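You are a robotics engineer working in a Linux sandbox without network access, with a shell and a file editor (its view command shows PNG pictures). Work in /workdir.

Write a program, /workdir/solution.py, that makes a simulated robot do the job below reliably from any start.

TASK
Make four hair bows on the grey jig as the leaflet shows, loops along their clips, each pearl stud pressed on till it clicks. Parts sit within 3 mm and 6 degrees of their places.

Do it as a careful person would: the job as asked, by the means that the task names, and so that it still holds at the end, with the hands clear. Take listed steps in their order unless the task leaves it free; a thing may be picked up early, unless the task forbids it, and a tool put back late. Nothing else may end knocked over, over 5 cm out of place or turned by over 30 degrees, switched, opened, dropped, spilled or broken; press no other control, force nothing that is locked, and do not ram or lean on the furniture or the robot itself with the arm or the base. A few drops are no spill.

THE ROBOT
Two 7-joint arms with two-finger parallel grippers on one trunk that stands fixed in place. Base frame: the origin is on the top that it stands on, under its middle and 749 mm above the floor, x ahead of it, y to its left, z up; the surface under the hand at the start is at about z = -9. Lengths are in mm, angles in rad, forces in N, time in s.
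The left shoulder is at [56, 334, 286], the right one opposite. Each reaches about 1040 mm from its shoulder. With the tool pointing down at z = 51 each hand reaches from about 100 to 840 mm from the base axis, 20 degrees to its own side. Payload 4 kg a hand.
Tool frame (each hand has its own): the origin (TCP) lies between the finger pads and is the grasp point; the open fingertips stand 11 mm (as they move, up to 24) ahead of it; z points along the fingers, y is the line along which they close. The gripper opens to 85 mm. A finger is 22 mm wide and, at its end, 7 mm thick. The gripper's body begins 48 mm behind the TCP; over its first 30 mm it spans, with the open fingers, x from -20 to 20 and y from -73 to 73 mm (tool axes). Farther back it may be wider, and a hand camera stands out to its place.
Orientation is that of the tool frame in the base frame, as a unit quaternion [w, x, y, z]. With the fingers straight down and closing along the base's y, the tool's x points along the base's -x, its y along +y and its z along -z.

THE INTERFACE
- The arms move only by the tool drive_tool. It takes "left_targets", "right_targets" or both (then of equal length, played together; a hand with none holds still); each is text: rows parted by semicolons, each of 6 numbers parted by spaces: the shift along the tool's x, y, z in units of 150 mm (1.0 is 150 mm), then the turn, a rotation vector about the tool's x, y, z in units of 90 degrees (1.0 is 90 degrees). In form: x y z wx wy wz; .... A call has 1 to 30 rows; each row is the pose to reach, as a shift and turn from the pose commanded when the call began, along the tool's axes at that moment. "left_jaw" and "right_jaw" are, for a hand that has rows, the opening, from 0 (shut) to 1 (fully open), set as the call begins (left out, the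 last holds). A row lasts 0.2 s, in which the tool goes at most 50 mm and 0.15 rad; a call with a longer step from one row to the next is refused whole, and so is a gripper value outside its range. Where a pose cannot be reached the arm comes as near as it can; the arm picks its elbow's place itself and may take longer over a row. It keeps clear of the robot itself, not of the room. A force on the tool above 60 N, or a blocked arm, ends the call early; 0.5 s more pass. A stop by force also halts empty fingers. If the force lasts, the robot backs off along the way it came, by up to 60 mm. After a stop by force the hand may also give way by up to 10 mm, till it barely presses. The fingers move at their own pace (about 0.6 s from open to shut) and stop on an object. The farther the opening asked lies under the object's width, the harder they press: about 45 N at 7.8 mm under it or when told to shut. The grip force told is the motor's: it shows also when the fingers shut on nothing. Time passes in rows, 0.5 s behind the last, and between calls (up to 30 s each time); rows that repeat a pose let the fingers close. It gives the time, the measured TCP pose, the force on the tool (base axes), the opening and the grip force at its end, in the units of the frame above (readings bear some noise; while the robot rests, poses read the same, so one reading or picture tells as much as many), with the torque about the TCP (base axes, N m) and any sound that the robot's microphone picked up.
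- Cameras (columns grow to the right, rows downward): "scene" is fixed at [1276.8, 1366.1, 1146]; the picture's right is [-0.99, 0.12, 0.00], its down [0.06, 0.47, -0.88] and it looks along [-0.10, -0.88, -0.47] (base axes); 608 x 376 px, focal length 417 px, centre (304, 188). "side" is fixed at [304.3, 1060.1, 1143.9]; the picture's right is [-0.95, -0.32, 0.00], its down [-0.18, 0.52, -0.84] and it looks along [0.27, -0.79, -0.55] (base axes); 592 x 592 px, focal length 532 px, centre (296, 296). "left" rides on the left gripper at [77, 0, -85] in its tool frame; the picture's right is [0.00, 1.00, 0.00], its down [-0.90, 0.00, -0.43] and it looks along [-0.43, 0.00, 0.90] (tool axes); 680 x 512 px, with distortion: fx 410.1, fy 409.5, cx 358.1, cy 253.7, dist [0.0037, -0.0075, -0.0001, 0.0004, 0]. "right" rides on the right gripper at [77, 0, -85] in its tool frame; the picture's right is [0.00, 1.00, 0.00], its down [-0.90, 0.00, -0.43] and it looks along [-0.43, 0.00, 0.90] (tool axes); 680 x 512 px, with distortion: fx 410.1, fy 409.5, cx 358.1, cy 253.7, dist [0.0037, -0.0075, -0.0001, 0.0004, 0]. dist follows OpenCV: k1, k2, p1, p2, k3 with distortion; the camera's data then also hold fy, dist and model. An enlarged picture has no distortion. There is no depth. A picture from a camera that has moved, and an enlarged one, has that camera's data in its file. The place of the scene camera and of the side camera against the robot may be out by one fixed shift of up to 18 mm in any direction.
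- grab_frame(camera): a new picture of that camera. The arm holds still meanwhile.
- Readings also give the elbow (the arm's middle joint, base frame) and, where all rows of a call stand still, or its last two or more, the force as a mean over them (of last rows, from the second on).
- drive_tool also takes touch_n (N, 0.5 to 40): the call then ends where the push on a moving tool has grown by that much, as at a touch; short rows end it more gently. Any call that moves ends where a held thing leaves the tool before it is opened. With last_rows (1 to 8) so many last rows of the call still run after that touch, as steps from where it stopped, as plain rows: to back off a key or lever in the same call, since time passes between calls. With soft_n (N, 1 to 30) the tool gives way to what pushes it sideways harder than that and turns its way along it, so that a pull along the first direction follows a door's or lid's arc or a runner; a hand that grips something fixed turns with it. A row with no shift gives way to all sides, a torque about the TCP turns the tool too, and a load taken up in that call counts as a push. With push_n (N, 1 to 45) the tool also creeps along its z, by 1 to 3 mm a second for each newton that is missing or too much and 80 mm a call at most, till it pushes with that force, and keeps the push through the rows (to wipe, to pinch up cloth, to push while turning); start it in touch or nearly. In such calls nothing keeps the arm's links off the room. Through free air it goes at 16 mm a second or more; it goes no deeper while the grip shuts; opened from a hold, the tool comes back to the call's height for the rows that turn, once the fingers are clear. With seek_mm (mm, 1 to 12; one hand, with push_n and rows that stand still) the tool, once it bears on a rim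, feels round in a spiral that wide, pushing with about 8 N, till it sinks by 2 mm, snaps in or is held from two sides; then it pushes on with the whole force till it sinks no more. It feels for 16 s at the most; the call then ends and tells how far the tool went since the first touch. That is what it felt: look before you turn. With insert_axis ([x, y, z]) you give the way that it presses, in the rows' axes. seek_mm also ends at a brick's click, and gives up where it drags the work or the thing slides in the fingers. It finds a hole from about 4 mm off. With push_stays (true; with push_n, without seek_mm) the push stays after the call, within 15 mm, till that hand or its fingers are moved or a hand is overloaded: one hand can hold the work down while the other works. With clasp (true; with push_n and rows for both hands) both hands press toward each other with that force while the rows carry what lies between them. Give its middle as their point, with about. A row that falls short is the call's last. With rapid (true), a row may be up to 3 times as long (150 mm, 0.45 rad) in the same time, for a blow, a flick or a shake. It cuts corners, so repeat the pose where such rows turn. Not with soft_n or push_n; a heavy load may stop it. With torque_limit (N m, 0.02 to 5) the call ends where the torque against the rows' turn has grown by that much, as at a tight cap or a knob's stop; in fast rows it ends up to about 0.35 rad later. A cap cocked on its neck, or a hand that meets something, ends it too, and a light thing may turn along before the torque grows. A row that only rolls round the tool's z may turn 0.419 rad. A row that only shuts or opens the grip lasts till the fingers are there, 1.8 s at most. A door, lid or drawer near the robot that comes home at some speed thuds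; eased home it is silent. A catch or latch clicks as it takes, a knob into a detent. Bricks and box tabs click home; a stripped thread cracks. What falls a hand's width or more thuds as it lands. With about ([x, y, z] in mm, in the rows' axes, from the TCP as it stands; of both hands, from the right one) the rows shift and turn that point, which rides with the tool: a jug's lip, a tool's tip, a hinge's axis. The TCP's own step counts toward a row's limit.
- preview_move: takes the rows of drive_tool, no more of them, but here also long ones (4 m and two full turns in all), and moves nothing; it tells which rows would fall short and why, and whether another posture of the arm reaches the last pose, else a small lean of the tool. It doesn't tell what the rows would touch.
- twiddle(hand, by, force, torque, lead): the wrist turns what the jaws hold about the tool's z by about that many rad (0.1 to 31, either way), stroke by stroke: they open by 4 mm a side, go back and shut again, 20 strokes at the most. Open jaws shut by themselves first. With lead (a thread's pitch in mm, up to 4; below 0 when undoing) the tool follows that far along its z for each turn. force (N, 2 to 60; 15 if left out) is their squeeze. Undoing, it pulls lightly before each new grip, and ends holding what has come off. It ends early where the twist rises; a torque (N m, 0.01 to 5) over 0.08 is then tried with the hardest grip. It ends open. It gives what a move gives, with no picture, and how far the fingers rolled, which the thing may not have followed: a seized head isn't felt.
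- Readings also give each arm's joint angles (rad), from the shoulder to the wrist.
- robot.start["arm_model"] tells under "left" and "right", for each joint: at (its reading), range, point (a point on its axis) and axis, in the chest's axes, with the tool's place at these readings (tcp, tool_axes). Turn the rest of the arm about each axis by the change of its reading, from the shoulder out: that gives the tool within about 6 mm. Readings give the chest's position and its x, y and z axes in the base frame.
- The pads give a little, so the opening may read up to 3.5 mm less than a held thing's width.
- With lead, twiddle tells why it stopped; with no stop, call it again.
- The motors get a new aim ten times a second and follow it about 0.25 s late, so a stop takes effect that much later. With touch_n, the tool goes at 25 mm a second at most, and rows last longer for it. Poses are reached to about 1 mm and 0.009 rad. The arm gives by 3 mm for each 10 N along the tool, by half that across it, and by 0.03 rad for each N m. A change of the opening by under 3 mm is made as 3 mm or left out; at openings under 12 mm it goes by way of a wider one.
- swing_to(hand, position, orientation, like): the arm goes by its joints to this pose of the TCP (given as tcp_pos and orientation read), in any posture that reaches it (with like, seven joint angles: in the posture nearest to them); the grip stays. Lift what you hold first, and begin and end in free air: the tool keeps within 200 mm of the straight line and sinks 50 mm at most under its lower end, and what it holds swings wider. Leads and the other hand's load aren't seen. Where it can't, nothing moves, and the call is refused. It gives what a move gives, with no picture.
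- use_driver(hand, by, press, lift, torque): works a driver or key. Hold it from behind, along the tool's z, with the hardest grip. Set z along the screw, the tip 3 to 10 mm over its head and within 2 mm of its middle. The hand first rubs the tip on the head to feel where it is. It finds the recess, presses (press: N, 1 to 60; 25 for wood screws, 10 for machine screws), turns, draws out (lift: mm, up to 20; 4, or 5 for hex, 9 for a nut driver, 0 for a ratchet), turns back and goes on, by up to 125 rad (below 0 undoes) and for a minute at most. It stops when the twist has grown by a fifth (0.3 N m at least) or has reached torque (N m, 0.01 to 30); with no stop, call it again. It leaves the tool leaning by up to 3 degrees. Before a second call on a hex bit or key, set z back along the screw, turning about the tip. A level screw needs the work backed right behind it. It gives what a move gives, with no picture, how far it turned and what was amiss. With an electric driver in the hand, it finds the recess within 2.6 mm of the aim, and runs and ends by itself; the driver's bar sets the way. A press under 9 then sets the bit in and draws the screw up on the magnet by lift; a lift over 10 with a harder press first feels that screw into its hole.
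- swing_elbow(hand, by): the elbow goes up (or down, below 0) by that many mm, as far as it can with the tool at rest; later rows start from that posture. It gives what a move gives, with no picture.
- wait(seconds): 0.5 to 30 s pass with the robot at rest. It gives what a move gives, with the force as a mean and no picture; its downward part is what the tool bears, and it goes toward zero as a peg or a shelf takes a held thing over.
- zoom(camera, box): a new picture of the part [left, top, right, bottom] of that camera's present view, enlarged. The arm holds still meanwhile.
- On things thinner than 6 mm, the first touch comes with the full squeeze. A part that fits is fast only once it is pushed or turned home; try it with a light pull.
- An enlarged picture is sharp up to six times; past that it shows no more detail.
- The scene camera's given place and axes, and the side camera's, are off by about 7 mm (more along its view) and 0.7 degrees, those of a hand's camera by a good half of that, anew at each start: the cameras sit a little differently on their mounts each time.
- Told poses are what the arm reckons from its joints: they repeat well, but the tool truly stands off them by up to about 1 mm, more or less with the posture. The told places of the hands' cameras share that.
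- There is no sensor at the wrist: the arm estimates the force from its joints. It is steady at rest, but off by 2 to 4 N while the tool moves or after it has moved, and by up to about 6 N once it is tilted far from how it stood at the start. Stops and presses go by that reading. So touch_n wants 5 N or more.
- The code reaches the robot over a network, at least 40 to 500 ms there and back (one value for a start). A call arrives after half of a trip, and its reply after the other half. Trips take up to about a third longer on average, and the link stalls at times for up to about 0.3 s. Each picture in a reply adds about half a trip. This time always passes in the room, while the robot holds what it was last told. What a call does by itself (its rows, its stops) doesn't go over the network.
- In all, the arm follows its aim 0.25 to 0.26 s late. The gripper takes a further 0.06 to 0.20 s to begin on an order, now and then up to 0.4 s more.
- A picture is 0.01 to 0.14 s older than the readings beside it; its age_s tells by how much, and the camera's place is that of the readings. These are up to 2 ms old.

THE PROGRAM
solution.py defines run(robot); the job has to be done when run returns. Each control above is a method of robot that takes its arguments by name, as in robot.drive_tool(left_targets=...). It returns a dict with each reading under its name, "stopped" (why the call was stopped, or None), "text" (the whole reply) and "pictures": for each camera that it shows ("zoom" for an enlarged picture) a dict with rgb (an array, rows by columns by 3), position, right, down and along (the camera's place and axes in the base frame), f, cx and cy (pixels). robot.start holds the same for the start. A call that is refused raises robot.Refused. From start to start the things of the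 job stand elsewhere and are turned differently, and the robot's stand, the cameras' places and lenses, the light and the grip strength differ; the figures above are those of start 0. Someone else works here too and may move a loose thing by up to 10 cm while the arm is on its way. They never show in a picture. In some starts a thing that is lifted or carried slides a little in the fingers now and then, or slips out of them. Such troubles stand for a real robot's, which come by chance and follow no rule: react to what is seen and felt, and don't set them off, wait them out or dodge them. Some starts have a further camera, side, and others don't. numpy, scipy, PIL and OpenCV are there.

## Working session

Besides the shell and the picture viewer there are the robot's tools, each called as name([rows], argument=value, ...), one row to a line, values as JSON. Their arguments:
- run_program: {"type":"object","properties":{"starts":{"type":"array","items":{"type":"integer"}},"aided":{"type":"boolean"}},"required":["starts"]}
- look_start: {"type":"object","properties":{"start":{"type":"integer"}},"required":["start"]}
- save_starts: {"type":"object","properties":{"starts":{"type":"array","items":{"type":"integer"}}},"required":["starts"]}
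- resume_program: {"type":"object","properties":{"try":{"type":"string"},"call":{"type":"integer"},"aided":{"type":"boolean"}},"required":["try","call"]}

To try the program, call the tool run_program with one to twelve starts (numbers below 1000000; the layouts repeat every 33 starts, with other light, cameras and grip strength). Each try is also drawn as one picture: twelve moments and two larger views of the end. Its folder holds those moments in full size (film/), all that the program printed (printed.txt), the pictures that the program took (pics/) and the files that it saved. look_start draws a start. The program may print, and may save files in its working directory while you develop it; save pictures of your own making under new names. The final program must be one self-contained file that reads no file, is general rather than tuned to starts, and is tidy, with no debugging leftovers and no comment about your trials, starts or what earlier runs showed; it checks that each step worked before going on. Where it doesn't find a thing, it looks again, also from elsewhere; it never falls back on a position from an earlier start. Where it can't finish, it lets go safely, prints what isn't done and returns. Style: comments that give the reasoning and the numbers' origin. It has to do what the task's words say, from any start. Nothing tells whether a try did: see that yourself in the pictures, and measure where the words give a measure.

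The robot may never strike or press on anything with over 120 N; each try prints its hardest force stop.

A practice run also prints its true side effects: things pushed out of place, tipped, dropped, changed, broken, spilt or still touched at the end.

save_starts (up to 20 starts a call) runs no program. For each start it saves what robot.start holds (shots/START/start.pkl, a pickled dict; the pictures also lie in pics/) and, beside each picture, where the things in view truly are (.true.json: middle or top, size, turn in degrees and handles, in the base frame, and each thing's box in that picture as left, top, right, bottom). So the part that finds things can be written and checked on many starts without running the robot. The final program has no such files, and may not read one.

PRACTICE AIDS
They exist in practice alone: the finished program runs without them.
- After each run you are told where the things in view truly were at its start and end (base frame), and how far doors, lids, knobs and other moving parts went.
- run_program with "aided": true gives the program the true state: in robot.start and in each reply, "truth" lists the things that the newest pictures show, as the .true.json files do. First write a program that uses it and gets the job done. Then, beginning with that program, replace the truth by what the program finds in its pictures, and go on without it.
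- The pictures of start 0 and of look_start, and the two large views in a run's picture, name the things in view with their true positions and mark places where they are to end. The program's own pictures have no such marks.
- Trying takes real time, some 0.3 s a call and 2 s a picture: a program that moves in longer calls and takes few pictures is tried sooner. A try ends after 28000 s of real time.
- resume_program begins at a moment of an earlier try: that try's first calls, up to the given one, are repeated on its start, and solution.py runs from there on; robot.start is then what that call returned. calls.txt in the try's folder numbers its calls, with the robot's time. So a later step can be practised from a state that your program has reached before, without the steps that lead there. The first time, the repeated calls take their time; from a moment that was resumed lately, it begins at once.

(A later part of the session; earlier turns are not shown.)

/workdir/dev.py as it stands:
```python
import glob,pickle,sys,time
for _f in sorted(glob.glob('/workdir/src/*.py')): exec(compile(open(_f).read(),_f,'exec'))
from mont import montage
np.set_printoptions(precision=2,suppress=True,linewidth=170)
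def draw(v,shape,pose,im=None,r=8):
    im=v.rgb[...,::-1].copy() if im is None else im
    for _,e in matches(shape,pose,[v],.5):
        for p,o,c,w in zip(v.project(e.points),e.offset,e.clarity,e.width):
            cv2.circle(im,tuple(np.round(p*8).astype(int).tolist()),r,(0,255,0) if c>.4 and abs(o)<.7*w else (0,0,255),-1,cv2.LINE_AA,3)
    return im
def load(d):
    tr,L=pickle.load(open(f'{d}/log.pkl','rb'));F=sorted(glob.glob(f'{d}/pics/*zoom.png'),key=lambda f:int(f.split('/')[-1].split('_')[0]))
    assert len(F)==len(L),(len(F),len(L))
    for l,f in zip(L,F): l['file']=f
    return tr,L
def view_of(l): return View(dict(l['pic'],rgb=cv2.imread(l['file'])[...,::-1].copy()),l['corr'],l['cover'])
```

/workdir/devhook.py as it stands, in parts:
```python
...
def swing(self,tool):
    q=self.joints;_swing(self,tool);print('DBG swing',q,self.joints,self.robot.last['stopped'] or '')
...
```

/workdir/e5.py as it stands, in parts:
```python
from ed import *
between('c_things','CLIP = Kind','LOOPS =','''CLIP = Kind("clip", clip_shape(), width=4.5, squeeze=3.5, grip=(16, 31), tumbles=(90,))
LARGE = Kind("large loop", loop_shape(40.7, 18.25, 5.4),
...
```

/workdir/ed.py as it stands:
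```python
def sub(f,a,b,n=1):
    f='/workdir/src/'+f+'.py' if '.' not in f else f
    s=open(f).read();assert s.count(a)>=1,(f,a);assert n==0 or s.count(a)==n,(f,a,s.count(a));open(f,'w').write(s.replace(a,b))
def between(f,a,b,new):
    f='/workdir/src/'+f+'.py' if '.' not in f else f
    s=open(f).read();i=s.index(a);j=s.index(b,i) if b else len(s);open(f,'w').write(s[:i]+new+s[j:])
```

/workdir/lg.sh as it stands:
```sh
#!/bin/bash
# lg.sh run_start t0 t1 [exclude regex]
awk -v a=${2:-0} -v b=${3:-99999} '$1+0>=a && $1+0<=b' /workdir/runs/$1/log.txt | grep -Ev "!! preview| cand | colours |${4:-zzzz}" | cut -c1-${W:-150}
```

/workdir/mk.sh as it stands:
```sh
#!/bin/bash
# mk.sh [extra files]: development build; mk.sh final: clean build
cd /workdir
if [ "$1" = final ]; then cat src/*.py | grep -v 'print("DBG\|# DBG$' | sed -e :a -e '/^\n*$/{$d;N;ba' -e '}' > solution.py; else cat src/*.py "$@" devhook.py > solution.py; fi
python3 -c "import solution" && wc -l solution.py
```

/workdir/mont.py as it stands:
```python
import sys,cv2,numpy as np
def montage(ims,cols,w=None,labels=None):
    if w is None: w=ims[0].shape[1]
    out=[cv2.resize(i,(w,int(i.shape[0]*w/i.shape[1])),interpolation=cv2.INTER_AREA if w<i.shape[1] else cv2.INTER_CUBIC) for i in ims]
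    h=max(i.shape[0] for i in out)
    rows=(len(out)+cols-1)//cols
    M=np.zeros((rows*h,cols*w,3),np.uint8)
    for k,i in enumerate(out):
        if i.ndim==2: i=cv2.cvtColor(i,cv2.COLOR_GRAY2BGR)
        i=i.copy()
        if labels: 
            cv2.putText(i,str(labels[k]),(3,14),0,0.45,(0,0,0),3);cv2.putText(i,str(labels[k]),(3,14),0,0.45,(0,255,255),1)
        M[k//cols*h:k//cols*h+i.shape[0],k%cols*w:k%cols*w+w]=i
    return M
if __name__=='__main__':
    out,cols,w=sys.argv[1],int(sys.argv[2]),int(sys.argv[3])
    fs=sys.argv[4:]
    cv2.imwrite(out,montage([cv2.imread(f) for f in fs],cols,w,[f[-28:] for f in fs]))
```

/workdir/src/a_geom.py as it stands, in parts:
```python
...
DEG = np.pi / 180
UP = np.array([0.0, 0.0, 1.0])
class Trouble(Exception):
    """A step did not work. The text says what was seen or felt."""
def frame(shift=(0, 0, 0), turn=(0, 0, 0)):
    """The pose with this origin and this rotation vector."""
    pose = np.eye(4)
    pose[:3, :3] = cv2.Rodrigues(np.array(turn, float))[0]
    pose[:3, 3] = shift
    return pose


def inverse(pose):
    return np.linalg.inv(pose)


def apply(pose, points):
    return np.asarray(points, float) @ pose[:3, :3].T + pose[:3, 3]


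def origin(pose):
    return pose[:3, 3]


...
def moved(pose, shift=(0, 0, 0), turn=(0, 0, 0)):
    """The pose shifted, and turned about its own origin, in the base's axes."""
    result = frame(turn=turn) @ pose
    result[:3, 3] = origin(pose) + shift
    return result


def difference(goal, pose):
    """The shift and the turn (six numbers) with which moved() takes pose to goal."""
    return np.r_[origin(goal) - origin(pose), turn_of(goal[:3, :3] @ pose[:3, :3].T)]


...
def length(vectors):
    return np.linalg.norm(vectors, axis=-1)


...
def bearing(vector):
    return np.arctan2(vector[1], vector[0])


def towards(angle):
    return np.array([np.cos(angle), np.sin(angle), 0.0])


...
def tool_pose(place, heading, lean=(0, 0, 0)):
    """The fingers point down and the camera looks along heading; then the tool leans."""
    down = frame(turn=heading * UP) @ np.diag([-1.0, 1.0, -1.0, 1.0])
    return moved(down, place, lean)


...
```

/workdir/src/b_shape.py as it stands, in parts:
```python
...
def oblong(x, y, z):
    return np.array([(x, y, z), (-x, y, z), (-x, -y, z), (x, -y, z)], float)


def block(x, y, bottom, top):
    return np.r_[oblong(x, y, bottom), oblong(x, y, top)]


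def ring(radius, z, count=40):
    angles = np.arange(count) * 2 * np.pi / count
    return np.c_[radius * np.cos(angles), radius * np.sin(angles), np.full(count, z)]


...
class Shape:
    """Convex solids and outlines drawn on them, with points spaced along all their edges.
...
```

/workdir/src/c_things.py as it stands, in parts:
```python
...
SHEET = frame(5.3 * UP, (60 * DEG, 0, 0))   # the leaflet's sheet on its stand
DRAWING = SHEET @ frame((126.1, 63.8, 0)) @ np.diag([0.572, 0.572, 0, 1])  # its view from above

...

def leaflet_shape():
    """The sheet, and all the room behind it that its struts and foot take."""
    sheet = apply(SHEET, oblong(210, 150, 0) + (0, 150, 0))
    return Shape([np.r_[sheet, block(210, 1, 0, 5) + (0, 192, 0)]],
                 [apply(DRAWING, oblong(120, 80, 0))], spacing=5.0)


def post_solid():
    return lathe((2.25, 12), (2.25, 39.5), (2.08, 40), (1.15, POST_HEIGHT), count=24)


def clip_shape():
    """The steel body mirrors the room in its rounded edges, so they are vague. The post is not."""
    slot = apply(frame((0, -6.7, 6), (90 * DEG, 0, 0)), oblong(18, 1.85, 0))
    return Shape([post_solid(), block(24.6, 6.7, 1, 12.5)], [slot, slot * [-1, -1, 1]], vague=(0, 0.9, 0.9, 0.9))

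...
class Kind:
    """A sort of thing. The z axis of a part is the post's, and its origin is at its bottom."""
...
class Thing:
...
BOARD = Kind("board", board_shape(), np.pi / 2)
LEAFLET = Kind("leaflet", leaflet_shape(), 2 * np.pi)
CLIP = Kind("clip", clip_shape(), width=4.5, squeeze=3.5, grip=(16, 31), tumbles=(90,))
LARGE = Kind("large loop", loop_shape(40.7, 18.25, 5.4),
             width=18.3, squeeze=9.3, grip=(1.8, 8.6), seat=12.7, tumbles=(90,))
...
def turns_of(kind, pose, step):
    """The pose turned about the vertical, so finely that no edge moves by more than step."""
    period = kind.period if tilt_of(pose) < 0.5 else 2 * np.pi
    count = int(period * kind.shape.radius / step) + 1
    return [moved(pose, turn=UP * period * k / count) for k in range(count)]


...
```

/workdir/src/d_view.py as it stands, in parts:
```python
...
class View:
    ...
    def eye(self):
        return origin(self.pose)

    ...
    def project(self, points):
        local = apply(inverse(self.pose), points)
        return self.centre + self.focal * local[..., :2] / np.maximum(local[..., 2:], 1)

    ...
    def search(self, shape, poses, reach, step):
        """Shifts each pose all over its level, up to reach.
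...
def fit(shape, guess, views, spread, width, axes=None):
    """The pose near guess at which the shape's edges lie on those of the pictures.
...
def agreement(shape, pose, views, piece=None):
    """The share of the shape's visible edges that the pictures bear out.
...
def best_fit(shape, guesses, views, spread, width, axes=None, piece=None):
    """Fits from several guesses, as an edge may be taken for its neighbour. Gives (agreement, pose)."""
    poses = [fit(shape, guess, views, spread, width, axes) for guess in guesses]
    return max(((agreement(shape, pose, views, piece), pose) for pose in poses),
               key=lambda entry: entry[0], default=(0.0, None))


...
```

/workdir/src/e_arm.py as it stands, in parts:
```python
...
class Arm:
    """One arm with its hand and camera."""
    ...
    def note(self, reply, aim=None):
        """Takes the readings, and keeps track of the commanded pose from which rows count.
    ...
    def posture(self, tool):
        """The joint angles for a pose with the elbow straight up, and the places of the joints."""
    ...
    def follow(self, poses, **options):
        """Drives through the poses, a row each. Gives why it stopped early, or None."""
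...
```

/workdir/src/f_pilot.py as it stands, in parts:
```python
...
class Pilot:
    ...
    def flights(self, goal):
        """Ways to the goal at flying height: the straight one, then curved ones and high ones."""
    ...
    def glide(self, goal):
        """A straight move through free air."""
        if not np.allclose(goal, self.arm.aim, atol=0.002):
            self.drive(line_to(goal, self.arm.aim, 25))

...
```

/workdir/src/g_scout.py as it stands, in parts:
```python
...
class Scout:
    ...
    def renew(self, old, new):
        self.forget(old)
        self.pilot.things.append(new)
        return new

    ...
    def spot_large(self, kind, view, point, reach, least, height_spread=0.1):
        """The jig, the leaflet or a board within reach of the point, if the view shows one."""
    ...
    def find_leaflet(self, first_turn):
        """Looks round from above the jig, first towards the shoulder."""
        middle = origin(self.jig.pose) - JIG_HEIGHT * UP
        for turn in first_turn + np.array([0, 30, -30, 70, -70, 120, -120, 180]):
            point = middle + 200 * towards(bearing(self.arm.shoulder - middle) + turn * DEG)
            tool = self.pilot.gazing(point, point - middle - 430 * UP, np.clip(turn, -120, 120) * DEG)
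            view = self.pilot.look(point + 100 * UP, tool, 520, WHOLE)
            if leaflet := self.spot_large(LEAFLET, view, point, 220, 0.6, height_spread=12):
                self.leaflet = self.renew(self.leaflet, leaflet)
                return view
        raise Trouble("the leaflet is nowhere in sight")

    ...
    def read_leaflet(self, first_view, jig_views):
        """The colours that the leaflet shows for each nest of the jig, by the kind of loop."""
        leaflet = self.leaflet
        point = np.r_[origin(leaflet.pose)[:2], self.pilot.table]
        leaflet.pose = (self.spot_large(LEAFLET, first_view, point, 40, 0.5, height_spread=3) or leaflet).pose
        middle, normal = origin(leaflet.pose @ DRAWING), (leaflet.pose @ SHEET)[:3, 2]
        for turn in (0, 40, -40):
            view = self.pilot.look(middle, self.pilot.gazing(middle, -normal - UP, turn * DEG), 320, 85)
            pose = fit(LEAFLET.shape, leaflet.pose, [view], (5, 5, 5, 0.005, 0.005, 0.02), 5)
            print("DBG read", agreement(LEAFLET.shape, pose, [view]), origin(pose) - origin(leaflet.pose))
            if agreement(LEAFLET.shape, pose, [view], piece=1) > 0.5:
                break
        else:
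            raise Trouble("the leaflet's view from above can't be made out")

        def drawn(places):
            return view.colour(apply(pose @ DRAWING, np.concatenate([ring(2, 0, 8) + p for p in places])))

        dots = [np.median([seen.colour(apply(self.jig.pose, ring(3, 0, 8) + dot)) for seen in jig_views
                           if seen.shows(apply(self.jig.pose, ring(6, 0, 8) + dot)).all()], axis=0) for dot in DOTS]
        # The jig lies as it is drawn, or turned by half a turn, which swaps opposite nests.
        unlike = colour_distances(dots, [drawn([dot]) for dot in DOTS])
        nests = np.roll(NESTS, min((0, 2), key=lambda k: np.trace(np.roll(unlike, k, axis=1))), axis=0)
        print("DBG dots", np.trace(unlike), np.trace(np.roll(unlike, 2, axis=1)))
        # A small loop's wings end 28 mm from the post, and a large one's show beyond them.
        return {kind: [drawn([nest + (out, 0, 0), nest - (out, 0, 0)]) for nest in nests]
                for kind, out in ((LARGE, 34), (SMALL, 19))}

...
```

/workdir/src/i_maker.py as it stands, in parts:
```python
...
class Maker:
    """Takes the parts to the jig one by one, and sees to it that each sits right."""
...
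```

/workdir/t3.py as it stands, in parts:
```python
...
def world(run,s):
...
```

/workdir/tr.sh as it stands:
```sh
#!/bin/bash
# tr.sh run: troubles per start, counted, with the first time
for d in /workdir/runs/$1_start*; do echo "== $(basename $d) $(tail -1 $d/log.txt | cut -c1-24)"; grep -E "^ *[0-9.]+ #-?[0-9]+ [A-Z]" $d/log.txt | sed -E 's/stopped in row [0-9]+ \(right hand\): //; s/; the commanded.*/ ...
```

run_program(starts=[15,17,19,40,46,47], aided=true)

```text
start 15: the program ran to its end; ended at 163 s after 114 calls; force stops 0; side effects: none; picture: runs/018_start15/film.png
truly, at the start (base frame, mm): bow jig middle [498.0, 30.0, 5.0], turned 41.0 degrees; bow clip middle [614.0, -447.0, 15.0], turned 30.0 degrees; large ribbon loop middle [689.0, -127.0, 8.0], turned 148.0 degrees; small ribbon loop middle [233.0, 168.0, 7.0], turned 29.0 degrees; bow clip middle [763.0, -234.0, 23.0], turned 152.0 degrees; large ribbon loop middle [717.0, -76.0, 8.0], turned 150.0 degrees; small ribbon loop middle [263.0, 76.0, 7.0], turned 142.0 degrees; bow clip middle [791.0, -184.0, 23.0], turned 150.0 degrees; large ribbon loop middle [639.0, -356.0, 0.0], turned 176.0 degrees; small ribbon loop middle [317.0, 104.0, 7.0], turned -140.0 degrees; bow clip middle [786.0, -117.0, 23.0], turned 97.0 degrees; large ribbon loop middle [661.0, -177.0, 8.0], turned 154.0 degrees; small ribbon loop middle [358.0, 209.0, 7.0], turned -131.0 degrees; pearl stud middle [331.0, 235.0, 10.0], turned 59.0 degrees; pearl stud middle [449.0, 224.0, 2.0], turned 60.0 degrees; bow leaflet middle [287.0, -205.0, 127.0], turned 136.0 degrees
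truly, at the end (base frame, mm): bow jig middle [498.0, 30.0, 5.0], turned 41.0 degrees; bow clip middle [614.0, -447.0, 15.0], turned 30.0 degrees; large ribbon loop middle [689.0, -127.0, 8.0], turned 148.0 degrees; small ribbon loop middle [233.0, 168.0, 7.0], turned 29.0 degrees; bow clip middle [763.0, -234.0, 23.0], turned 152.0 degrees; large ribbon loop middle [717.0, -76.0, 8.0], turned 150.0 degrees; small ribbon loop middle [263.0, 76.0, 7.0], turned 142.0 degrees; bow clip middle [791.0, -184.0, 23.0], turned 150.0 degrees; large ribbon loop middle [639.0, -356.0, 0.0], turned 176.0 degrees; small ribbon loop middle [317.0, 104.0, 7.0], turned -140.0 degrees; bow clip middle [786.0, -117.0, 23.0], turned 97.0 degrees; large ribbon loop middle [661.0, -177.0, 8.0], turned 154.0 degrees; small ribbon loop middle [358.0, 209.0, 7.0], turned -131.0 degrees; pearl stud middle [331.0, 235.0, 10.0], turned 59.0 degrees; pearl stud middle [449.0, 224.0, 2.0], turned 60.0 degrees
Looking round: the leaflet is nowhere in sight
Squaring the arm: it found no way there; nothing moved
Looking round: the leaflet is nowhere in sight
Squaring the arm: it found no way there; nothing moved
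Looking round: the leaflet is nowhere in sight
Not done: all four bows.

start 17: the program ran to its end; ended at 2144 s after 1350 calls; force stops 0; side effects: none; picture: runs/018_start17/film.png
truly, at the start (base frame, mm): bow jig middle [434.0, -36.0, 3.0], turned 138.0 degrees; bow clip middle [669.0, -327.0, 21.0], turned -25.0 degrees; large ribbon loop middle [649.0, -146.0, 6.0], turned 134.0 degrees; small ribbon loop middle [245.0, 129.0, 5.0], turned 142.0 degrees; bow clip middle [706.0, -293.0, 21.0], turned -178.0 degrees; large ribbon loop middle [688.0, -104.0, 6.0], turned 136.0 degrees; small ribbon loop middle [205.0, 86.0, 5.0], turned 139.0 degrees; bow clip middle [734.0, -226.0, 21.0], turned 136.0 degrees; large ribbon loop middle [597.0, -365.0, -2.0], turned 100.0 degrees; small ribbon loop middle [315.0, 314.0, -3.0], turned 152.0 degrees; bow clip middle [801.0, -212.0, 21.0], turned 45.0 degrees; large ribbon loop middle [609.0, -189.0, 6.0], turned 140.0 degrees; small ribbon loop middle [284.0, 171.0, 5.0], turned 133.0 degrees; pearl stud middle [176.0, 141.0, 8.0], turned 84.0 degrees; pearl stud middle [296.0, 248.0, 8.0], turned -158.0 degrees; pearl stud middle [231.0, 189.0, 8.0], turned 54.0 degrees
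truly, at the end (base frame, mm): bow jig middle [434.0, -36.0, 3.0], turned 138.0 degrees; bow clip middle [502.0, -46.0, 29.0], turned -42.0 degrees; large ribbon loop middle [503.0, -46.0, 26.0], turned 139.0 degrees; small ribbon loop middle [503.0, -46.0, 36.0], turned 137.0 degrees; bow clip middle [416.0, 32.0, 29.0], turned 138.0 degrees; large ribbon loop middle [417.0, 32.0, 26.0], turned 138.0 degrees; small ribbon loop middle [416.0, 31.0, 36.0], turned -43.0 degrees; bow clip middle [365.0, -25.0, 29.0], turned 138.0 degrees; large ribbon loop middle [597.0, -365.0, -2.0], turned 100.0 degrees; small ribbon loop middle [315.0, 314.0, -3.0], turned 152.0 degrees; bow clip middle [801.0, -212.0, 21.0], turned 45.0 degrees; large ribbon loop middle [365.0, -25.0, 26.0], turned 137.0 degrees; small ribbon loop middle [366.0, -25.0, 36.0], turned -42.0 degrees; pearl stud middle [502.0, -46.0, 50.0], turned 42.0 degrees; pearl stud middle [416.0, 32.0, 50.0], turned 161.0 degrees; pearl stud middle [365.0, -25.0, 50.0], turned 12.0 degrees
The clip for bow 1: it isn't under the fingers
The clip for bow 1: it isn't under the fingers
The clip for bow 1: test drop: the held thing left the tool
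The clip for bow 4: it isn't under the fingers
Not done: bow 4 from its clip on.

start 19: the program crashed; ended at 2086 s after 1240 calls; force stops 0; side effects: none; picture: runs/018_start19/film.png
truly, at the start (base frame, mm): bow jig middle [419.0, 72.0, 4.0], turned -144.0 degrees; bow clip middle [466.0, -297.0, 1.0], turned -62.0 degrees; large ribbon loop middle [567.0, -106.0, 7.0], turned 130.0 degrees; small ribbon loop middle [261.0, 178.0, 7.0], turned 136.0 degrees; bow clip middle [606.0, -231.0, 22.0], turned 134.0 degrees; large ribbon loop middle [609.0, -66.0, 7.0], turned 132.0 degrees; small ribbon loop middle [217.0, 140.0, 7.0], turned 133.0 degrees; bow clip middle [661.0, -198.0, 22.0], turned 48.0 degrees; large ribbon loop middle [483.0, -186.0, 7.0], turned 134.0 degrees; small ribbon loop middle [362.0, 242.0, 7.0], turned -45.0 degrees; bow clip middle [690.0, -151.0, 22.0], turned 130.0 degrees; large ribbon loop middle [525.0, -146.0, 7.0], turned 136.0 degrees; small ribbon loop middle [305.0, 216.0, 7.0], turned 127.0 degrees; pearl stud middle [146.0, 191.0, 9.0], turned 23.0 degrees; pearl stud middle [138.0, 235.0, 9.0], turned -151.0 degrees; pearl stud middle [243.0, 267.0, 9.0], turned -103.0 degrees
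truly, at the end (base frame, mm): bow jig middle [419.0, 72.0, 4.0], turned -144.0 degrees; bow clip middle [350.0, 69.0, 30.0], turned -144.0 degrees; large ribbon loop middle [444.0, 138.0, 27.0], turned -143.0 degrees; small ribbon loop middle [443.0, 138.0, 38.0], turned 37.0 degrees; bow clip middle [394.0, 7.0, 30.0], turned -144.0 degrees; large ribbon loop middle [350.0, 69.0, 27.0], turned -142.0 degrees; small ribbon loop middle [350.0, 69.0, 38.0], turned 37.0 degrees; bow clip middle [488.0, 77.0, 30.0], turned 36.0 degrees; large ribbon loop middle [489.0, 76.0, 27.0], turned -146.0 degrees; small ribbon loop middle [489.0, 77.0, 38.0], turned -143.0 degrees; bow clip middle [444.0, 137.0, 30.0], turned -144.0 degrees; large ribbon loop middle [394.0, 7.0, 27.0], turned -142.0 degrees; small ribbon loop middle [384.0, 59.0, 18.0], turned 17.0 degrees; pearl stud middle [146.0, 191.0, 9.0], turned 23.0 degrees; pearl stud middle [138.0, 235.0, 9.0], turned -151.0 degrees; pearl stud middle [243.0, 267.0, 9.0], turned -103.0 degrees
The clip for bow 3: the fingers can't get at it
The clip for bow 3: test drop: the held thing left the tool
The clip for bow 4: the fingers can't get at it
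The clip for bow 4: stopped in row 6 (right hand): the arm was blocked (upper arm on something outsi
dev limit

start 40: the program ran to its end; ended at 170 s after 110 calls; force stops 0; side effects: none; picture: runs/018_start40/film.png
truly, at the start (base frame, mm): bow jig middle [437.0, -61.0, 3.0], turned 134.0 degrees; bow clip middle [531.0, -383.0, 13.0], turned -167.0 degrees; large ribbon loop middle [678.0, -193.0, 6.0], turned 130.0 degrees; small ribbon loop middle [268.0, 112.0, 5.0], turned 129.0 degrees; bow clip middle [742.0, -304.0, 21.0], turned 136.0 degrees; large ribbon loop middle [720.0, -154.0, 6.0], turned 132.0 degrees; small ribbon loop middle [241.0, 52.0, 5.0], turned 138.0 degrees; bow clip middle [788.0, -278.0, 21.0], turned 139.0 degrees; large ribbon loop middle [593.0, -273.0, 6.0], turned 134.0 degrees; small ribbon loop middle [362.0, 177.0, 5.0], turned 135.0 degrees; bow clip middle [815.0, -232.0, 21.0], turned -26.0 degrees; large ribbon loop middle [635.0, -233.0, 6.0], turned 136.0 degrees; small ribbon loop middle [173.0, 43.0, -3.0], turned 131.0 degrees; pearl stud middle [316.0, 298.0, 0.0], turned -112.0 degrees; pearl stud middle [289.0, 187.0, 8.0], turned -44.0 degrees; pearl stud middle [263.0, 251.0, 8.0], turned -141.0 degrees
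truly, at the end (base frame, mm): bow jig middle [437.0, -61.0, 3.0], turned 134.0 degrees; bow clip middle [531.0, -383.0, 13.0], turned -167.0 degrees; large ribbon loop middle [678.0, -193.0, 6.0], turned 130.0 degrees; small ribbon loop middle [268.0, 112.0, 5.0], turned 129.0 degrees; bow clip middle [742.0, -304.0, 21.0], turned 136.0 degrees; large ribbon loop middle [720.0, -154.0, 6.0], turned 132.0 degrees; small ribbon loop middle [241.0, 52.0, 5.0], turned 138.0 degrees; bow clip middle [788.0, -278.0, 21.0], turned 139.0 degrees; large ribbon loop middle [593.0, -273.0, 6.0], turned 134.0 degrees; small ribbon loop middle [362.0, 177.0, 5.0], turned 135.0 degrees; bow clip middle [815.0, -232.0, 21.0], turned -26.0 degrees; large ribbon loop middle [635.0, -233.0, 6.0], turned 136.0 degrees; small ribbon loop middle [173.0, 43.0, -3.0], turned 131.0 degrees; pearl stud middle [316.0, 298.0, 0.0], turned -112.0 degrees; pearl stud middle [289.0, 187.0, 8.0], turned -44.0 degrees; pearl stud middle [263.0, 251.0, 8.0], turned -141.0 degrees
Looking round: the leaflet is nowhere in sight
Squaring the arm: it found no way there; nothing moved
Looking round: the leaflet is nowhere in sight
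Squaring the arm: it found no way there; nothing moved
Looking round: the leaflet is nowhere in sight
Not done: all four bows.

start 46: the program ran to its end; ended at 1574 s after 1144 calls; force stops 0; side effects: none; picture: runs/018_start46/film.png
truly, at the start (base frame, mm): bow jig middle [453.0, -79.0, 1.0], turned 132.0 degrees; bow clip middle [639.0, -356.0, 19.0], turned 127.0 degrees; large ribbon loop middle [680.0, -210.0, 4.0], turned 121.0 degrees; small ribbon loop middle [284.0, 83.0, 3.0], turned 134.0 degrees; bow clip middle [694.0, -317.0, 19.0], turned -50.0 degrees; large ribbon loop middle [728.0, -178.0, 4.0], turned 123.0 degrees; small ribbon loop middle [238.0, 47.0, 3.0], turned 131.0 degrees; bow clip middle [766.0, -329.0, 19.0], turned 9.0 degrees; large ribbon loop middle [584.0, -275.0, 4.0], turned 125.0 degrees; small ribbon loop middle [374.0, 156.0, 3.0], turned 128.0 degrees; bow clip middle [794.0, -275.0, 19.0], turned 121.0 degrees; large ribbon loop middle [632.0, -243.0, 4.0], turned 127.0 degrees; small ribbon loop middle [284.0, 246.0, 3.0], turned -70.0 degrees; pearl stud middle [174.0, 88.0, 6.0], turned 9.0 degrees; pearl stud middle [266.0, 153.0, 6.0], turned 8.0 degrees; pearl stud middle [317.0, 169.0, 6.0], turned -82.0 degrees
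truly, at the end (base frame, mm): bow jig middle [453.0, -79.0, 1.0], turned 132.0 degrees; bow clip middle [387.0, -61.0, 27.0], turned 132.0 degrees; large ribbon loop middle [521.0, -96.0, 24.0], turned 133.0 degrees; small ribbon loop middle [521.0, -96.0, 34.0], turned -48.0 degrees; bow clip middle [443.0, -10.0, 27.0], turned -48.0 degrees; large ribbon loop middle [443.0, -11.0, 24.0], turned 132.0 degrees; small ribbon loop middle [443.0, -11.0, 34.0], turned 132.0 degrees; bow clip middle [464.0, -147.0, 27.0], turned -48.0 degrees; large ribbon loop middle [465.0, -148.0, 24.0], turned 132.0 degrees; small ribbon loop middle [465.0, -148.0, 34.0], turned -47.0 degrees; bow clip middle [521.0, -96.0, 27.0], turned 132.0 degrees; large ribbon loop middle [387.0, -62.0, 24.0], turned 132.0 degrees; small ribbon loop middle [387.0, -62.0, 34.0], turned 132.0 degrees; pearl stud middle [521.0, -96.0, 47.0], turned -9.0 degrees; pearl stud middle [387.0, -61.0, 47.0], turned -10.0 degrees; pearl stud middle [464.0, -147.0, 47.0], turned -126.0 degrees
The clip for bow 1: test drop: the held thing left the tool
The large loop for bow 1: test drop: the held thing left the tool
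The small loop for bow 2: test drop: the held thing left the tool
The small loop for bow 2: the fingers can't get at it
All four bows are made.

start 47: the program ran to its end; ended at 174 s after 135 calls; force stops 0; side effects: none; picture: runs/018_start47/film.png
truly, at the start (base frame, mm): bow jig middle [440.0, -14.0, 2.0], turned -146.0 degrees; bow clip middle [583.0, -452.0, 12.0], turned 1.0 degrees; large ribbon loop middle [664.0, -167.0, 5.0], turned 138.0 degrees; small ribbon loop middle [275.0, 116.0, 5.0], turned 141.0 degrees; bow clip middle [699.0, -290.0, 20.0], turned -68.0 degrees; large ribbon loop middle [700.0, -122.0, 5.0], turned 140.0 degrees; small ribbon loop middle [234.0, 74.0, 5.0], turned 138.0 degrees; bow clip middle [745.0, -246.0, 20.0], turned -98.0 degrees; large ribbon loop middle [541.0, -365.0, -3.0], turned 109.0 degrees; small ribbon loop middle [153.0, 158.0, 5.0], turned 46.0 degrees; bow clip middle [802.0, -283.0, 12.0], turned 51.0 degrees; large ribbon loop middle [627.0, -212.0, 5.0], turned 144.0 degrees; small ribbon loop middle [251.0, 263.0, 5.0], turned 10.0 degrees; pearl stud middle [414.0, 227.0, -1.0], turned 146.0 degrees; pearl stud middle [409.0, 182.0, 7.0], turned 1.0 degrees; pearl stud middle [337.0, 233.0, 7.0], turned -178.0 degrees
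truly, at the end (base frame, mm): bow jig middle [440.0, -14.0, 2.0], turned -146.0 degrees; bow clip middle [583.0, -452.0, 12.0], turned 1.0 degrees; large ribbon loop middle [664.0, -167.0, 5.0], turned 138.0 degrees; small ribbon loop middle [275.0, 116.0, 5.0], turned 141.0 degrees; bow clip middle [699.0, -290.0, 20.0], turned -68.0 degrees; large ribbon loop middle [700.0, -122.0, 5.0], turned 140.0 degrees; small ribbon loop middle [234.0, 74.0, 5.0], turned 138.0 degrees; large ribbon loop middle [541.0, -365.0, -3.0], turned 109.0 degrees; small ribbon loop middle [153.0, 158.0, 5.0], turned 46.0 degrees; large ribbon loop middle [627.0, -212.0, 5.0], turned 144.0 degrees; small ribbon loop middle [251.0, 263.0, 5.0], turned 10.0 degrees; pearl stud middle [414.0, 227.0, -1.0], turned 146.0 degrees; pearl stud middle [409.0, 182.0, 7.0], turned 1.0 degrees; pearl stud middle [337.0, 233.0, 7.0], turned -178.0 degrees; pearl stud middle [209.0, 221.0, 7.0], turned 103.0 degrees; bow leaflet middle [259.0, -201.0, 124.0], turned 139.0 degrees
Looking round: the leaflet is nowhere in sight
Squaring the arm: it found no way there; nothing moved
Looking round: the leaflet is nowhere in sight
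Squaring the arm: it found no way there; nothing moved
Looking round: the leaflet's view from above can't be made out
Not done: all four bows.
```

```bash
cd /workdir; ./tr.sh 018 14 | sed 's/: test drop.*/ DROP/; s/The //; s/ for bow//' | cut -c1-100 | grep -v "All four"
```

```text
== 018_start15  162.8 #26 cpu 14.853503
61.2 #8 x3 Looking round: the leaflet is nowhere in sight
62.6 #8 x2 Squaring the arm: it found no way there; nothing moved
162.8 #26 x1 Not done: all four bows.
== 018_start17 2143.8 #357 cpu 866.7436
160.4 #57 x2 clip 1: it isn't under the fingers
252.2 #72 x1 clip 1 DROP
448.3 #107 x14 clip 4: it isn't under the fingers
1476.7 #231 x1 large loop 1: the held thing left the tool
1608.9 #257 x1 large loop 3 DROP
1815.2 #296 x1 small loop 3 DROP
2143.8 #357 x1 Not done: bow 4 from its clip on.
== 018_start19 2085.8 #330 cpu 2874.975
253.7 #84 x1 clip 3: the fingers can't get at it
326.2 #91 x1 clip 3 DROP
411.4 #110 x1 clip 4: the fingers can't get at it
582.7 #123 x2 clip 4: the arm was blocked (upper arm on something outside)
945.4 #158 x1 large loop 2 DROP
1145.4 #191 x1 large loop 4 DROP
1385.4 #232 x1 small loop 3 DROP
1421.7 #240 x10 small loop 3: the fingers can't get at it
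== 018_start40  169.9 #26 cpu 15.204287
66.2 #8 x3 Looking round: the leaflet is nowhere in sight
68.0 #8 x2 Squaring the arm: it found no way there; nothing moved
169.9 #26 x1 Not done: all four bows.
== 018_start46 1574.0 #291 cpu 473.9608
207.1 #69 x1 clip 1 DROP
446.6 #111 x1 large loop 1 DROP
789.1 #171 x1 small loop 2 DROP
820.2 #178 x1 small loop 2: the fingers can't get at it
1169.2 #221 x1 stud 1 DROP
1479.2 #271 x1 stud 4: it isn't under the fingers
== 018_start47  173.8 #33 cpu 19.003831
61.1 #8 x2 Looking round: the leaflet is nowhere in sight
62.7 #8 x2 Squaring the arm: it found no way there; nothing moved
173.8 #33 x1 Looking round: the leaflet's view from above can't be made out
173.8 #33 x1 Not done: all four bows.
```

```bash
cd /workdir && for s in 15 40 47; do grep -E "spot|read|cal" runs/018_start$s/log.txt | awk '{printf "%s %s %s | ", $2,$4,$5}' | cut -c1-200; echo; done; grep -E " (read|cal|spot leaflet 0.[5-9])" runs/018_start47/log.txt | cut -c1-130; grep -h "spot leaflet" runs/01[5-8]_start*/log.txt | awk '$2=="#1"{printf "%s ",$5}'; python3 multi.py 330 4 018_start15:1 018_start40:1 018_start47:1 018_start47:33 018_start17:57 018_start17:107 018_start17:106 018_start19:233:small:384,59,18
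```

```text
#0 jig 0.76 | #1 leaflet 0.0 | #2 leaflet 0.51 | #3 leaflet 0.3 | #4 leaflet 0.0 | #5 leaflet 0.0 | #6 leaflet 0.0 | #7 leaflet 0.0 | #8 leaflet 0.0 | #9 jig 0.76 | #10 leaflet 0.0 | #11 leaflet 0.0 |

#0 jig 0.75 | #1 leaflet 0.48 | #2 leaflet 0.51 | #3 leaflet 0.21 | #4 leaflet 0.0 | #5 leaflet 0.0 | #6 leaflet 0.0 | #7 leaflet 0.0 | #8 leaflet 0.0 | #9 jig 0.75 | #10 leaflet 0.46 | #11 leaflet 0.

#0 jig 0.77 | #1 leaflet 0.49 | #2 leaflet 0.14 | #3 leaflet 0.16 | #4 leaflet 0.0 | #5 leaflet 0.0 | #6 leaflet 0.0 | #7 leaflet 0.0 | #8 leaflet 0.0 | #9 jig 0.77 | #10 leaflet 0.0 | #11 leaflet 0.0

  76.4 #12 spot leaflet 0.53 [ 316.48 -128.26   -9.64]
 123.3 #20 spot leaflet 0.5 [ 316.95 -129.27   -9.64]
 130.4 #22 spot leaflet 0.65 [ 318.32 -132.88   -9.88]
 155.6 #30 cal [0.74 0.65 0.71 0.64 0.63 0.72 0.68 0.75] [440.35 -13.06   7.89] [ 0.01 -0.04 -4.29]
 165.1 #31 read 0.4858228585614443 [2.5  2.25 6.7 ]
 170.1 #32 read 0.472963909117697 [1.94 1.27 6.41]
 173.8 #33 read 0.5235155357086927 [2.05 2.57 7.43]
0.84 0.57 0.76 0.86 0.62 0.84 0.81 0.63 0.57 0.77 0.61 0.58 0.59 0.87 0.59 0.52 0.53 0.56 0.0 0.67 0.74 0.48 0.89 0.49 018_start19:233:small:384,59,18 {'centre': (384, 59, 18)}
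```

View /workdir/tmp/m.png

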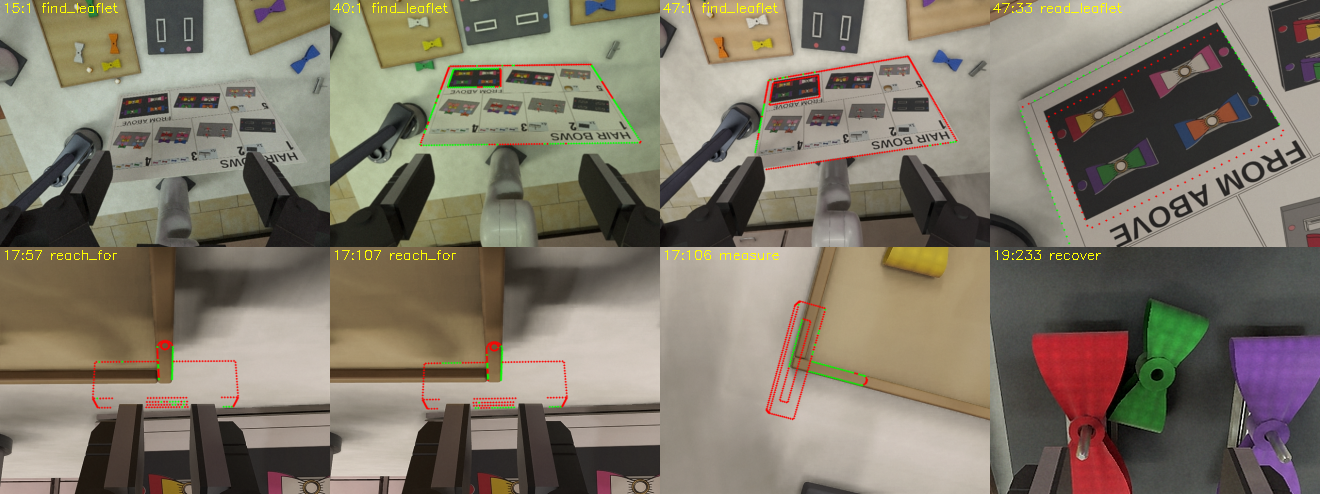

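```bash
cd /workdir && cat > t12.py <<'E'
from dev import *
I=[]
for d in sorted(glob.glob('runs/01[3-8]_start*')):
    try: tr,L=load(d)
    except Exception: continue
    l=[l for l in L if l['tag']=='find_leaflet'][-1]
    F=[f for f in l['fits'] if f[0]=='LEAFLET']
    if not F: continue
    f=max(F[-9:],key=lambda f:f[2])
    if f[2]<.8: continue
    v=view_of(l);x,y=np.meshgrid(np.arange(-220,220,.5),np.arange(310,-10,-.5));P=v.project(apply(f[1]@SHEET,np.c_[x.ravel(),y.ravel(),0*x.ravel()])).astype('f4')
    I.append(cv2.remap(v.rgb[...,::-1].copy(),P[:,0].reshape(x.shape),P[:,1].reshape(x.shape),cv2.INTER_CUBIC))
print(len(I));M=np.median(I,axis=0).astype('u1');cv2.imwrite('tmp/m.png',M);G=M.mean(2)
def dips(p,c):
    b=cv2.medianBlur(p.astype('u1')[None],15)[0]-p
    return [float(c[i]) for i in range(3,len(p)-3) if b[i]>5 and b[i]==b[i-3:i+4].max()]
print(dips(np.median(G[100:600],axis=0),x[0]),dips(np.median(G[:,40:840],axis=1),y[:,0]))
n,lab,st,_=cv2.connectedComponentsWithStats(cv2.morphologyEx((G<.62*np.median(G)).astype('u1'),cv2.MORPH_OPEN,np.ones((3,3))))
for s in st[1:]:
    if s[4]>3000: print(s[0]/2-220,(s[0]+s[2])/2-220,310-s[1]/2,310-(s[1]+s[3])/2)
E
python3 t12.py
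```

```text
17
[-200.5, -121.5, -100.5, -36.0, -29.5, 0.0, 23.0, 50.5, 51.0, 66.5, 76.5, 90.0, 101.0, 108.0, 118.5, 131.0, 144.0, 186.5, 200.5] [267.5, 267.0, 259.5, 137.0, 136.5, 71.0, 6.5]
5.5 95.5 219.0 157.0
-196.0 -106.0 215.5 159.0
-93.0 43.0 111.5 26.0
57.5 194.0 108.5 18.0
```

View /workdir/tmp/m.png

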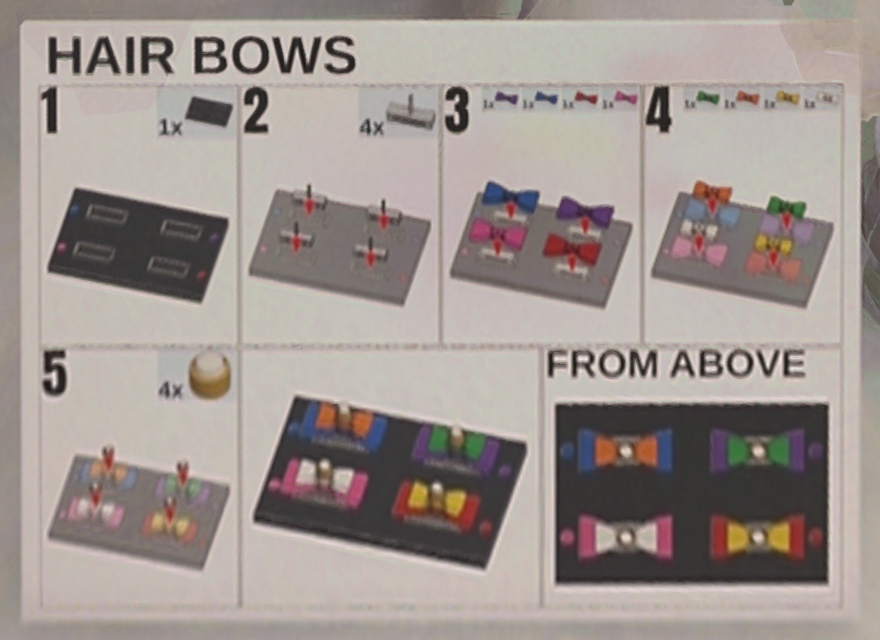

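```bash
cd /workdir && python3 - <<'E'
import cv2,numpy as np
G=cv2.imread('/workdir/tmp/m.png').mean(2);m=np.median(G)
for thr,pts in ((.62,[(390,480),(130,240)]),(.83,[(760,295),(130,550),(340,285),(540,290)])):
    n,lab=cv2.connectedComponents(cv2.morphologyEx((G<thr*m).astype('u1'),cv2.MORPH_OPEN,np.ones((2,2))))
    for x,y in pts:
        P=np.argwhere(lab==lab[y,x])[:,::-1].astype('f4');h=cv2.approxPolyDP(cv2.convexHull(P),1.6,True)[:,0]
        print([(float(a/2-220),float(310-b/2)) for a,b in h])
E
sed -n 1,17p src/b_shape.py | tail -13
```

```text
[(43.0, 87.5), (43.0, 82.5), (22.5, 26.0), (-45.5, 39.0), (-92.5, 49.5), (-92.0, 55.0), (-72.0, 111.0), (3.0, 96.5)]
[(-106.0, 200.0), (-106.5, 194.5), (-119.5, 159.0), (-195.5, 174.5), (-182.0, 215.0)]
[(196.5, 198.0), (196.5, 193.0), (183.0, 156.0), (108.0, 170.5), (106.0, 172.0), (119.5, 213.0), (129.0, 219.0), (182.5, 208.5)]
[(-105.0, 65.0), (-119.0, 25.0), (-192.5, 39.5), (-195.5, 41.5), (-182.5, 81.0), (-167.5, 86.0), (-126.0, 78.0), (-105.5, 66.5)]
[(-4.5, 199.0), (-4.5, 195.0), (-18.0, 157.0), (-95.0, 172.5), (-95.0, 176.5), (-81.0, 214.5), (-64.5, 217.5), (-27.5, 210.0)]
[(96.5, 197.0), (82.0, 155.5), (5.5, 171.5), (5.5, 175.0), (18.0, 211.0), (24.5, 219.0), (85.5, 207.0)]
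def oblong(x, y, z):
    return np.array([(x, y, z), (-x, y, z), (-x, -y, z), (x, -y, z)], float)


def block(x, y, bottom, top):
    return np.r_[oblong(x, y, bottom), oblong(x, y, top)]


def ring(radius, z, count=40):
    angles = np.arange(count) * 2 * np.pi / count
    return np.c_[radius * np.cos(angles), radius * np.sin(angles), np.full(count, z)]
```

```bash
cd /workdir && cat > e7.py <<'E'
from ed import *
between('c_things','def leaflet_shape','def post_solid','''def leaflet_shape():
    """The sheet, and all the room behind it that its struts and foot take."""
    sheet = apply(SHEET, oblong(210, 150, 0) + (0, 150, 0))
    return Shape([np.r_[sheet, block(210, 1, 0, 5) + (0, 192, 0)]], spacing=5.0)


def print_shape():
    """The leaflet's pictures of the jig. They stand out even where the sheet is as pale as the bench."""
    slanted = np.array([(-69, -19.1, 0), (47.4, -42.8, 0), (69, 19.1, 0), (-47.4, 42.8, 0)])
    panels = ((1, -24.6, 68.7), (0.66, -150.6, 187), (0.66, 151.4, 184.4), (0.66, -150.6, 53.7))
    return Shape([apply(DRAWING, block(120, 80, -0.3, 0))],
                 [apply(SHEET, scale * slanted + (x, y, 0)) for scale, x, y in panels], spacing=2.5)


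''')
sub('c_things','np.diag([0.572, 0.572, 0, 1])','np.diag([0.572, 0.572, 1, 1])')
sub('c_things','''LEAFLET = Kind("leaflet", leaflet_shape(), 2 * np.pi)
''','''LEAFLET = Kind("leaflet", leaflet_shape(), 2 * np.pi)
PRINT = Kind("print", print_shape(), 2 * np.pi)
''')
sub('g_scout','''            if leaflet := self.spot_large(LEAFLET, view, point, 220, 0.6, height_spread=12):
                self.leaflet = self.renew(self.leaflet, leaflet)''','''            if found := self.spot_large(PRINT, view, point, 220, 0.5, height_spread=12):
                self.leaflet = self.renew(self.leaflet, Thing(LEAFLET, found.pose))''')
sub('g_scout','self.spot_large(LEAFLET, first_view','self.spot_large(PRINT, first_view')
between('g_scout','            pose = fit(LEAFLET.shape','                break\n        else:\n            raise Trouble("the leaflet\'s view','''            guesses = [moved(leaflet.pose, shift) for shift in np.r_[[(0, 0, 0)], ring(8, 0, 6)]]
            _, pose = best_fit(PRINT.shape, guesses, [view], (5, 5, 5, 0.005, 0.005, 0.02), 5, piece=0)
            print("DBG read", agreement(PRINT.shape, pose, [view], piece=0), origin(pose) - origin(leaflet.pose))
            if agreement(PRINT.shape, pose, [view], piece=0) > 0.6:
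''')
E
python3 e7.py && cat > t12.py <<'E'
from t3 import *
import io
sc=world('016',1).scout;out=[];neg=[]
for d in sorted(glob.glob('runs/01[3-8]_start*')):
    try: tr,L=load(d)
    except Exception: continue
    T0=[t for l in L for t in (l['truth'] or []) if 'leaflet' in t['name']][:1]
    for k,l in enumerate([l for l in L if l['tag']=='find_leaflet'][:8]):
        if k and '018' not in d: break
        v=view_of(dict(l,corr=np.eye(4)))
        with contextlib.redirect_stdout(io.StringIO()): f=sc.spot_large(PRINT,v,l['point']-100*UP,220,0.01,height_spread=12)
        s=agreement(PRINT.shape,f.pose,[v]) if f else 0
        if k: neg.append(round(float(s),2));continue
        r=[x for x in L if x['tag']=='read_leaflet'][:1];s2=0
        if r and f:
            v2=view_of(r[0]);s2,_=best_fit(PRINT.shape,[moved(f.pose,x) for x in np.r_[[(0,0,0)],ring(8,0,6)]],[v2],(5,5,5,.005,.005,.02),5,piece=0)
        e=(apply(inverse(f.pose),T0[0]['centre'])).round() if f and T0 else np.full(3,np.nan)
        out.append([s,s2,*e])
        if s<.7 or 0<s2<.8: print(d,np.round(out[-1],2))
out=np.array(out);print(len(out),np.nanmin(out,0),np.nanmedian(out,0),np.nanmax(out,0));print(neg)
E
python3 t12.py; W=200 ./lg.sh 018_start19 540 625 "conf|new|gone|spot" | cut -c1-190; awk '$1<161' runs/018_start17/log.txt | grep -E "board 0\.[3-9]|conf clip.*\] (T\?|$)|measure" | awk '!/conf/ || / 0\.(4[5-9]|[5-9][0-9]?) *\]/' | cut -c1-120
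```

```text
runs/016_start1 [ 0.  0. nan nan nan]
runs/018_start17 [ 0.  0. nan nan nan]
36 [  0.   0.  -2.  92. 131.] [  0.77   0.95   0.    92.   131.  ] [  0.82   0.98  -0.    92.   132.  ]
[0.71, 0.7, 0.0, 0.0, 0.0, 0.0, 0.0, 0.75, 0.71, 0.0, 0.0, 0.0, 0.0, 0.0, 0.76, 0.77, 0.76, 0.0, 0.0, 0.0, 0.0]
 548.2 #121 swing [-0.04  0.96 -1.    1.55 -2.06 -1.28  0.85] [ 0.5   0.68  0.03  1.57  0.28  0.9  -1.71] 
 549.7 #122 measure clip 4 [ 623.   -176.45    9.1 ] [14.79 88.69  0.66] T[ 0.5 -0.4  0.6] yaw 0.3 tilt 90
 549.7 #122 flat 0.65 T[ 0.6 -0.2  0. ] yaw 0.1 tilt 90
 560.7 #122 grasp [ 587.43 -195.41   30.03] 28 [ 19.8  -37.04] 13.5 [-16.04   0.    42.73]
 565.0 #123 above [ 0.69 -0.19  0.01] 0.84
 569.2 #123 shut 4.4 68.1 [-16.1    0.03  42.75]
 570.7 #123 refused swing_to it found no way there; nothing moved
 582.7 #123 !! drive_tool stopped in row 6 (right hand): the arm was blocked (upper arm on something outside); the commanded pose is now the measured one
 582.7 #123 The clip for bow 4: stopped in row 6 (right hand): the arm was blocked (upper arm on something outside); the commanded pose is now the measured one
 589.6 #124 swing [-0.23  1.48 -1.59  1.6   0.88  1.06  0.73] [ 0.38  0.78 -0.04  1.62 -0.85  1.09  2.09] 
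 615.2 #124 swing [ 0.5   0.68  0.55  2.21 -2.22  0.69 -0.71] [ 0.13  0.61  0.03  2.2  -2.5   0.45 -0.3 ] 
  80.8 #20 spot board 0.43 [288.41 243.36  -7.32]
  96.7 #34 spot board 0.71 [230.96 181.77  -7.33]
 105.4 #40 conf clip [246.  17.   3.] [10.91  0.54] T?
 111.7 #42 spot board 0.66 [ 662.05 -197.12   -7.26]
 143.4 #56 measure clip 4 [231.77   1.98   4.82] [12.14 91.57  0.5 ] T?
```

```bash
cd /workdir && python3 - <<'E'
from t3 import *
for d in ('016_start1','018_start17'):
    tr,L=load('runs/'+d);l=L[1];v=view_of(dict(l,corr=np.eye(4)));p=l['point']-100*UP
    good=max([f for x in L for f in x['fits'] if f[0]=='LEAFLET'],key=lambda f:f[2])[1];step=PRINT.shape.radius/30
    print(p,origin(good),round(step,1),[(round(s,2),origin(g).round()) for s,g in itertools.islice(v.search(PRINT.shape,turns_of(PRINT,frame(p),1.3*step),220,step),3)])
    print([round(next(v.search(PRINT.shape,turns_of(PRINT,frame(p),st),220,st))[0],2) for st in (4,5,6,7,8,10)])
E
cat > exp.py <<'E'
def run(robot):
    maker, idle = Maker(Arm(robot, "right")), Arm(robot, "left")
    idle.swing(tool_pose(idle.shoulder + 400 * towards(60 * DEG) + 80 * UP, -120 * DEG))
    arm,P=maker.arm,maker.pilot
    P.glide(moved(arm.pose, UP * max(0, 400 - arm.pose[2, 3])))
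    arm.swing(tool_pose(origin(arm.pose), bearing(arm.shoulder - origin(arm.pose))))
    for place,h0,h1,pitch in (((560,20,200),210,60,0),((620,0,200),20,100,-42),((620,0,200),100,-60,-42),((520,50,200),215,100,42)):
        a=tool_pose(np.array(place,float),h0*DEG)@frame(turn=(0,pitch*DEG,0));b=tool_pose(np.array(place,float),h1*DEG)@frame(turn=(0,pitch*DEG,0))
        for g in (a,b):
            F=next(P.flights(g))
            for k in range(0,len(F),5):
                arm.follow(F[k:k+5]);q=arm.joints
                if abs(q[2])>.45:
                    t=robot.t;p=arm.pose;arm.note(robot.swing_elbow(hand='right',by=300))
                    print('DBG',k,q,arm.joints,arm.posture(arm.pose)[0][4:],round(robot.t-t,1),round(length(difference(p,arm.pose)[:3]),1));txt=robot.last['text']
    print('DBG',txt[:300].replace('\n','|'))
E
./mk.sh exp.py
```

```text
[ 280.47 -160.48   -3.8 ] [ 318.18 -148.6    -5.12] 2.7 [(0.43, array([ 316., -147.,   -4.])), (0.28, array([ 305., -136.,   -4.])), (0.25, array([ 330., -160.,   -4.]))]
[0.83, 0.89, 0.69, 0.85, 0.64, 0.65]
[ 277.85 -156.2    -5.05] [ 316.96 -152.88   -7.08] 2.7 [(0.42, array([ 319., -148.,   -5.])), (0.29, array([ 305., -140.,   -5.])), (0.25, array([ 333., -164.,   -5.]))]
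[0.69, 0.9, 0.8, 0.62, 0.66, 0.79]
1897 solution.py
```

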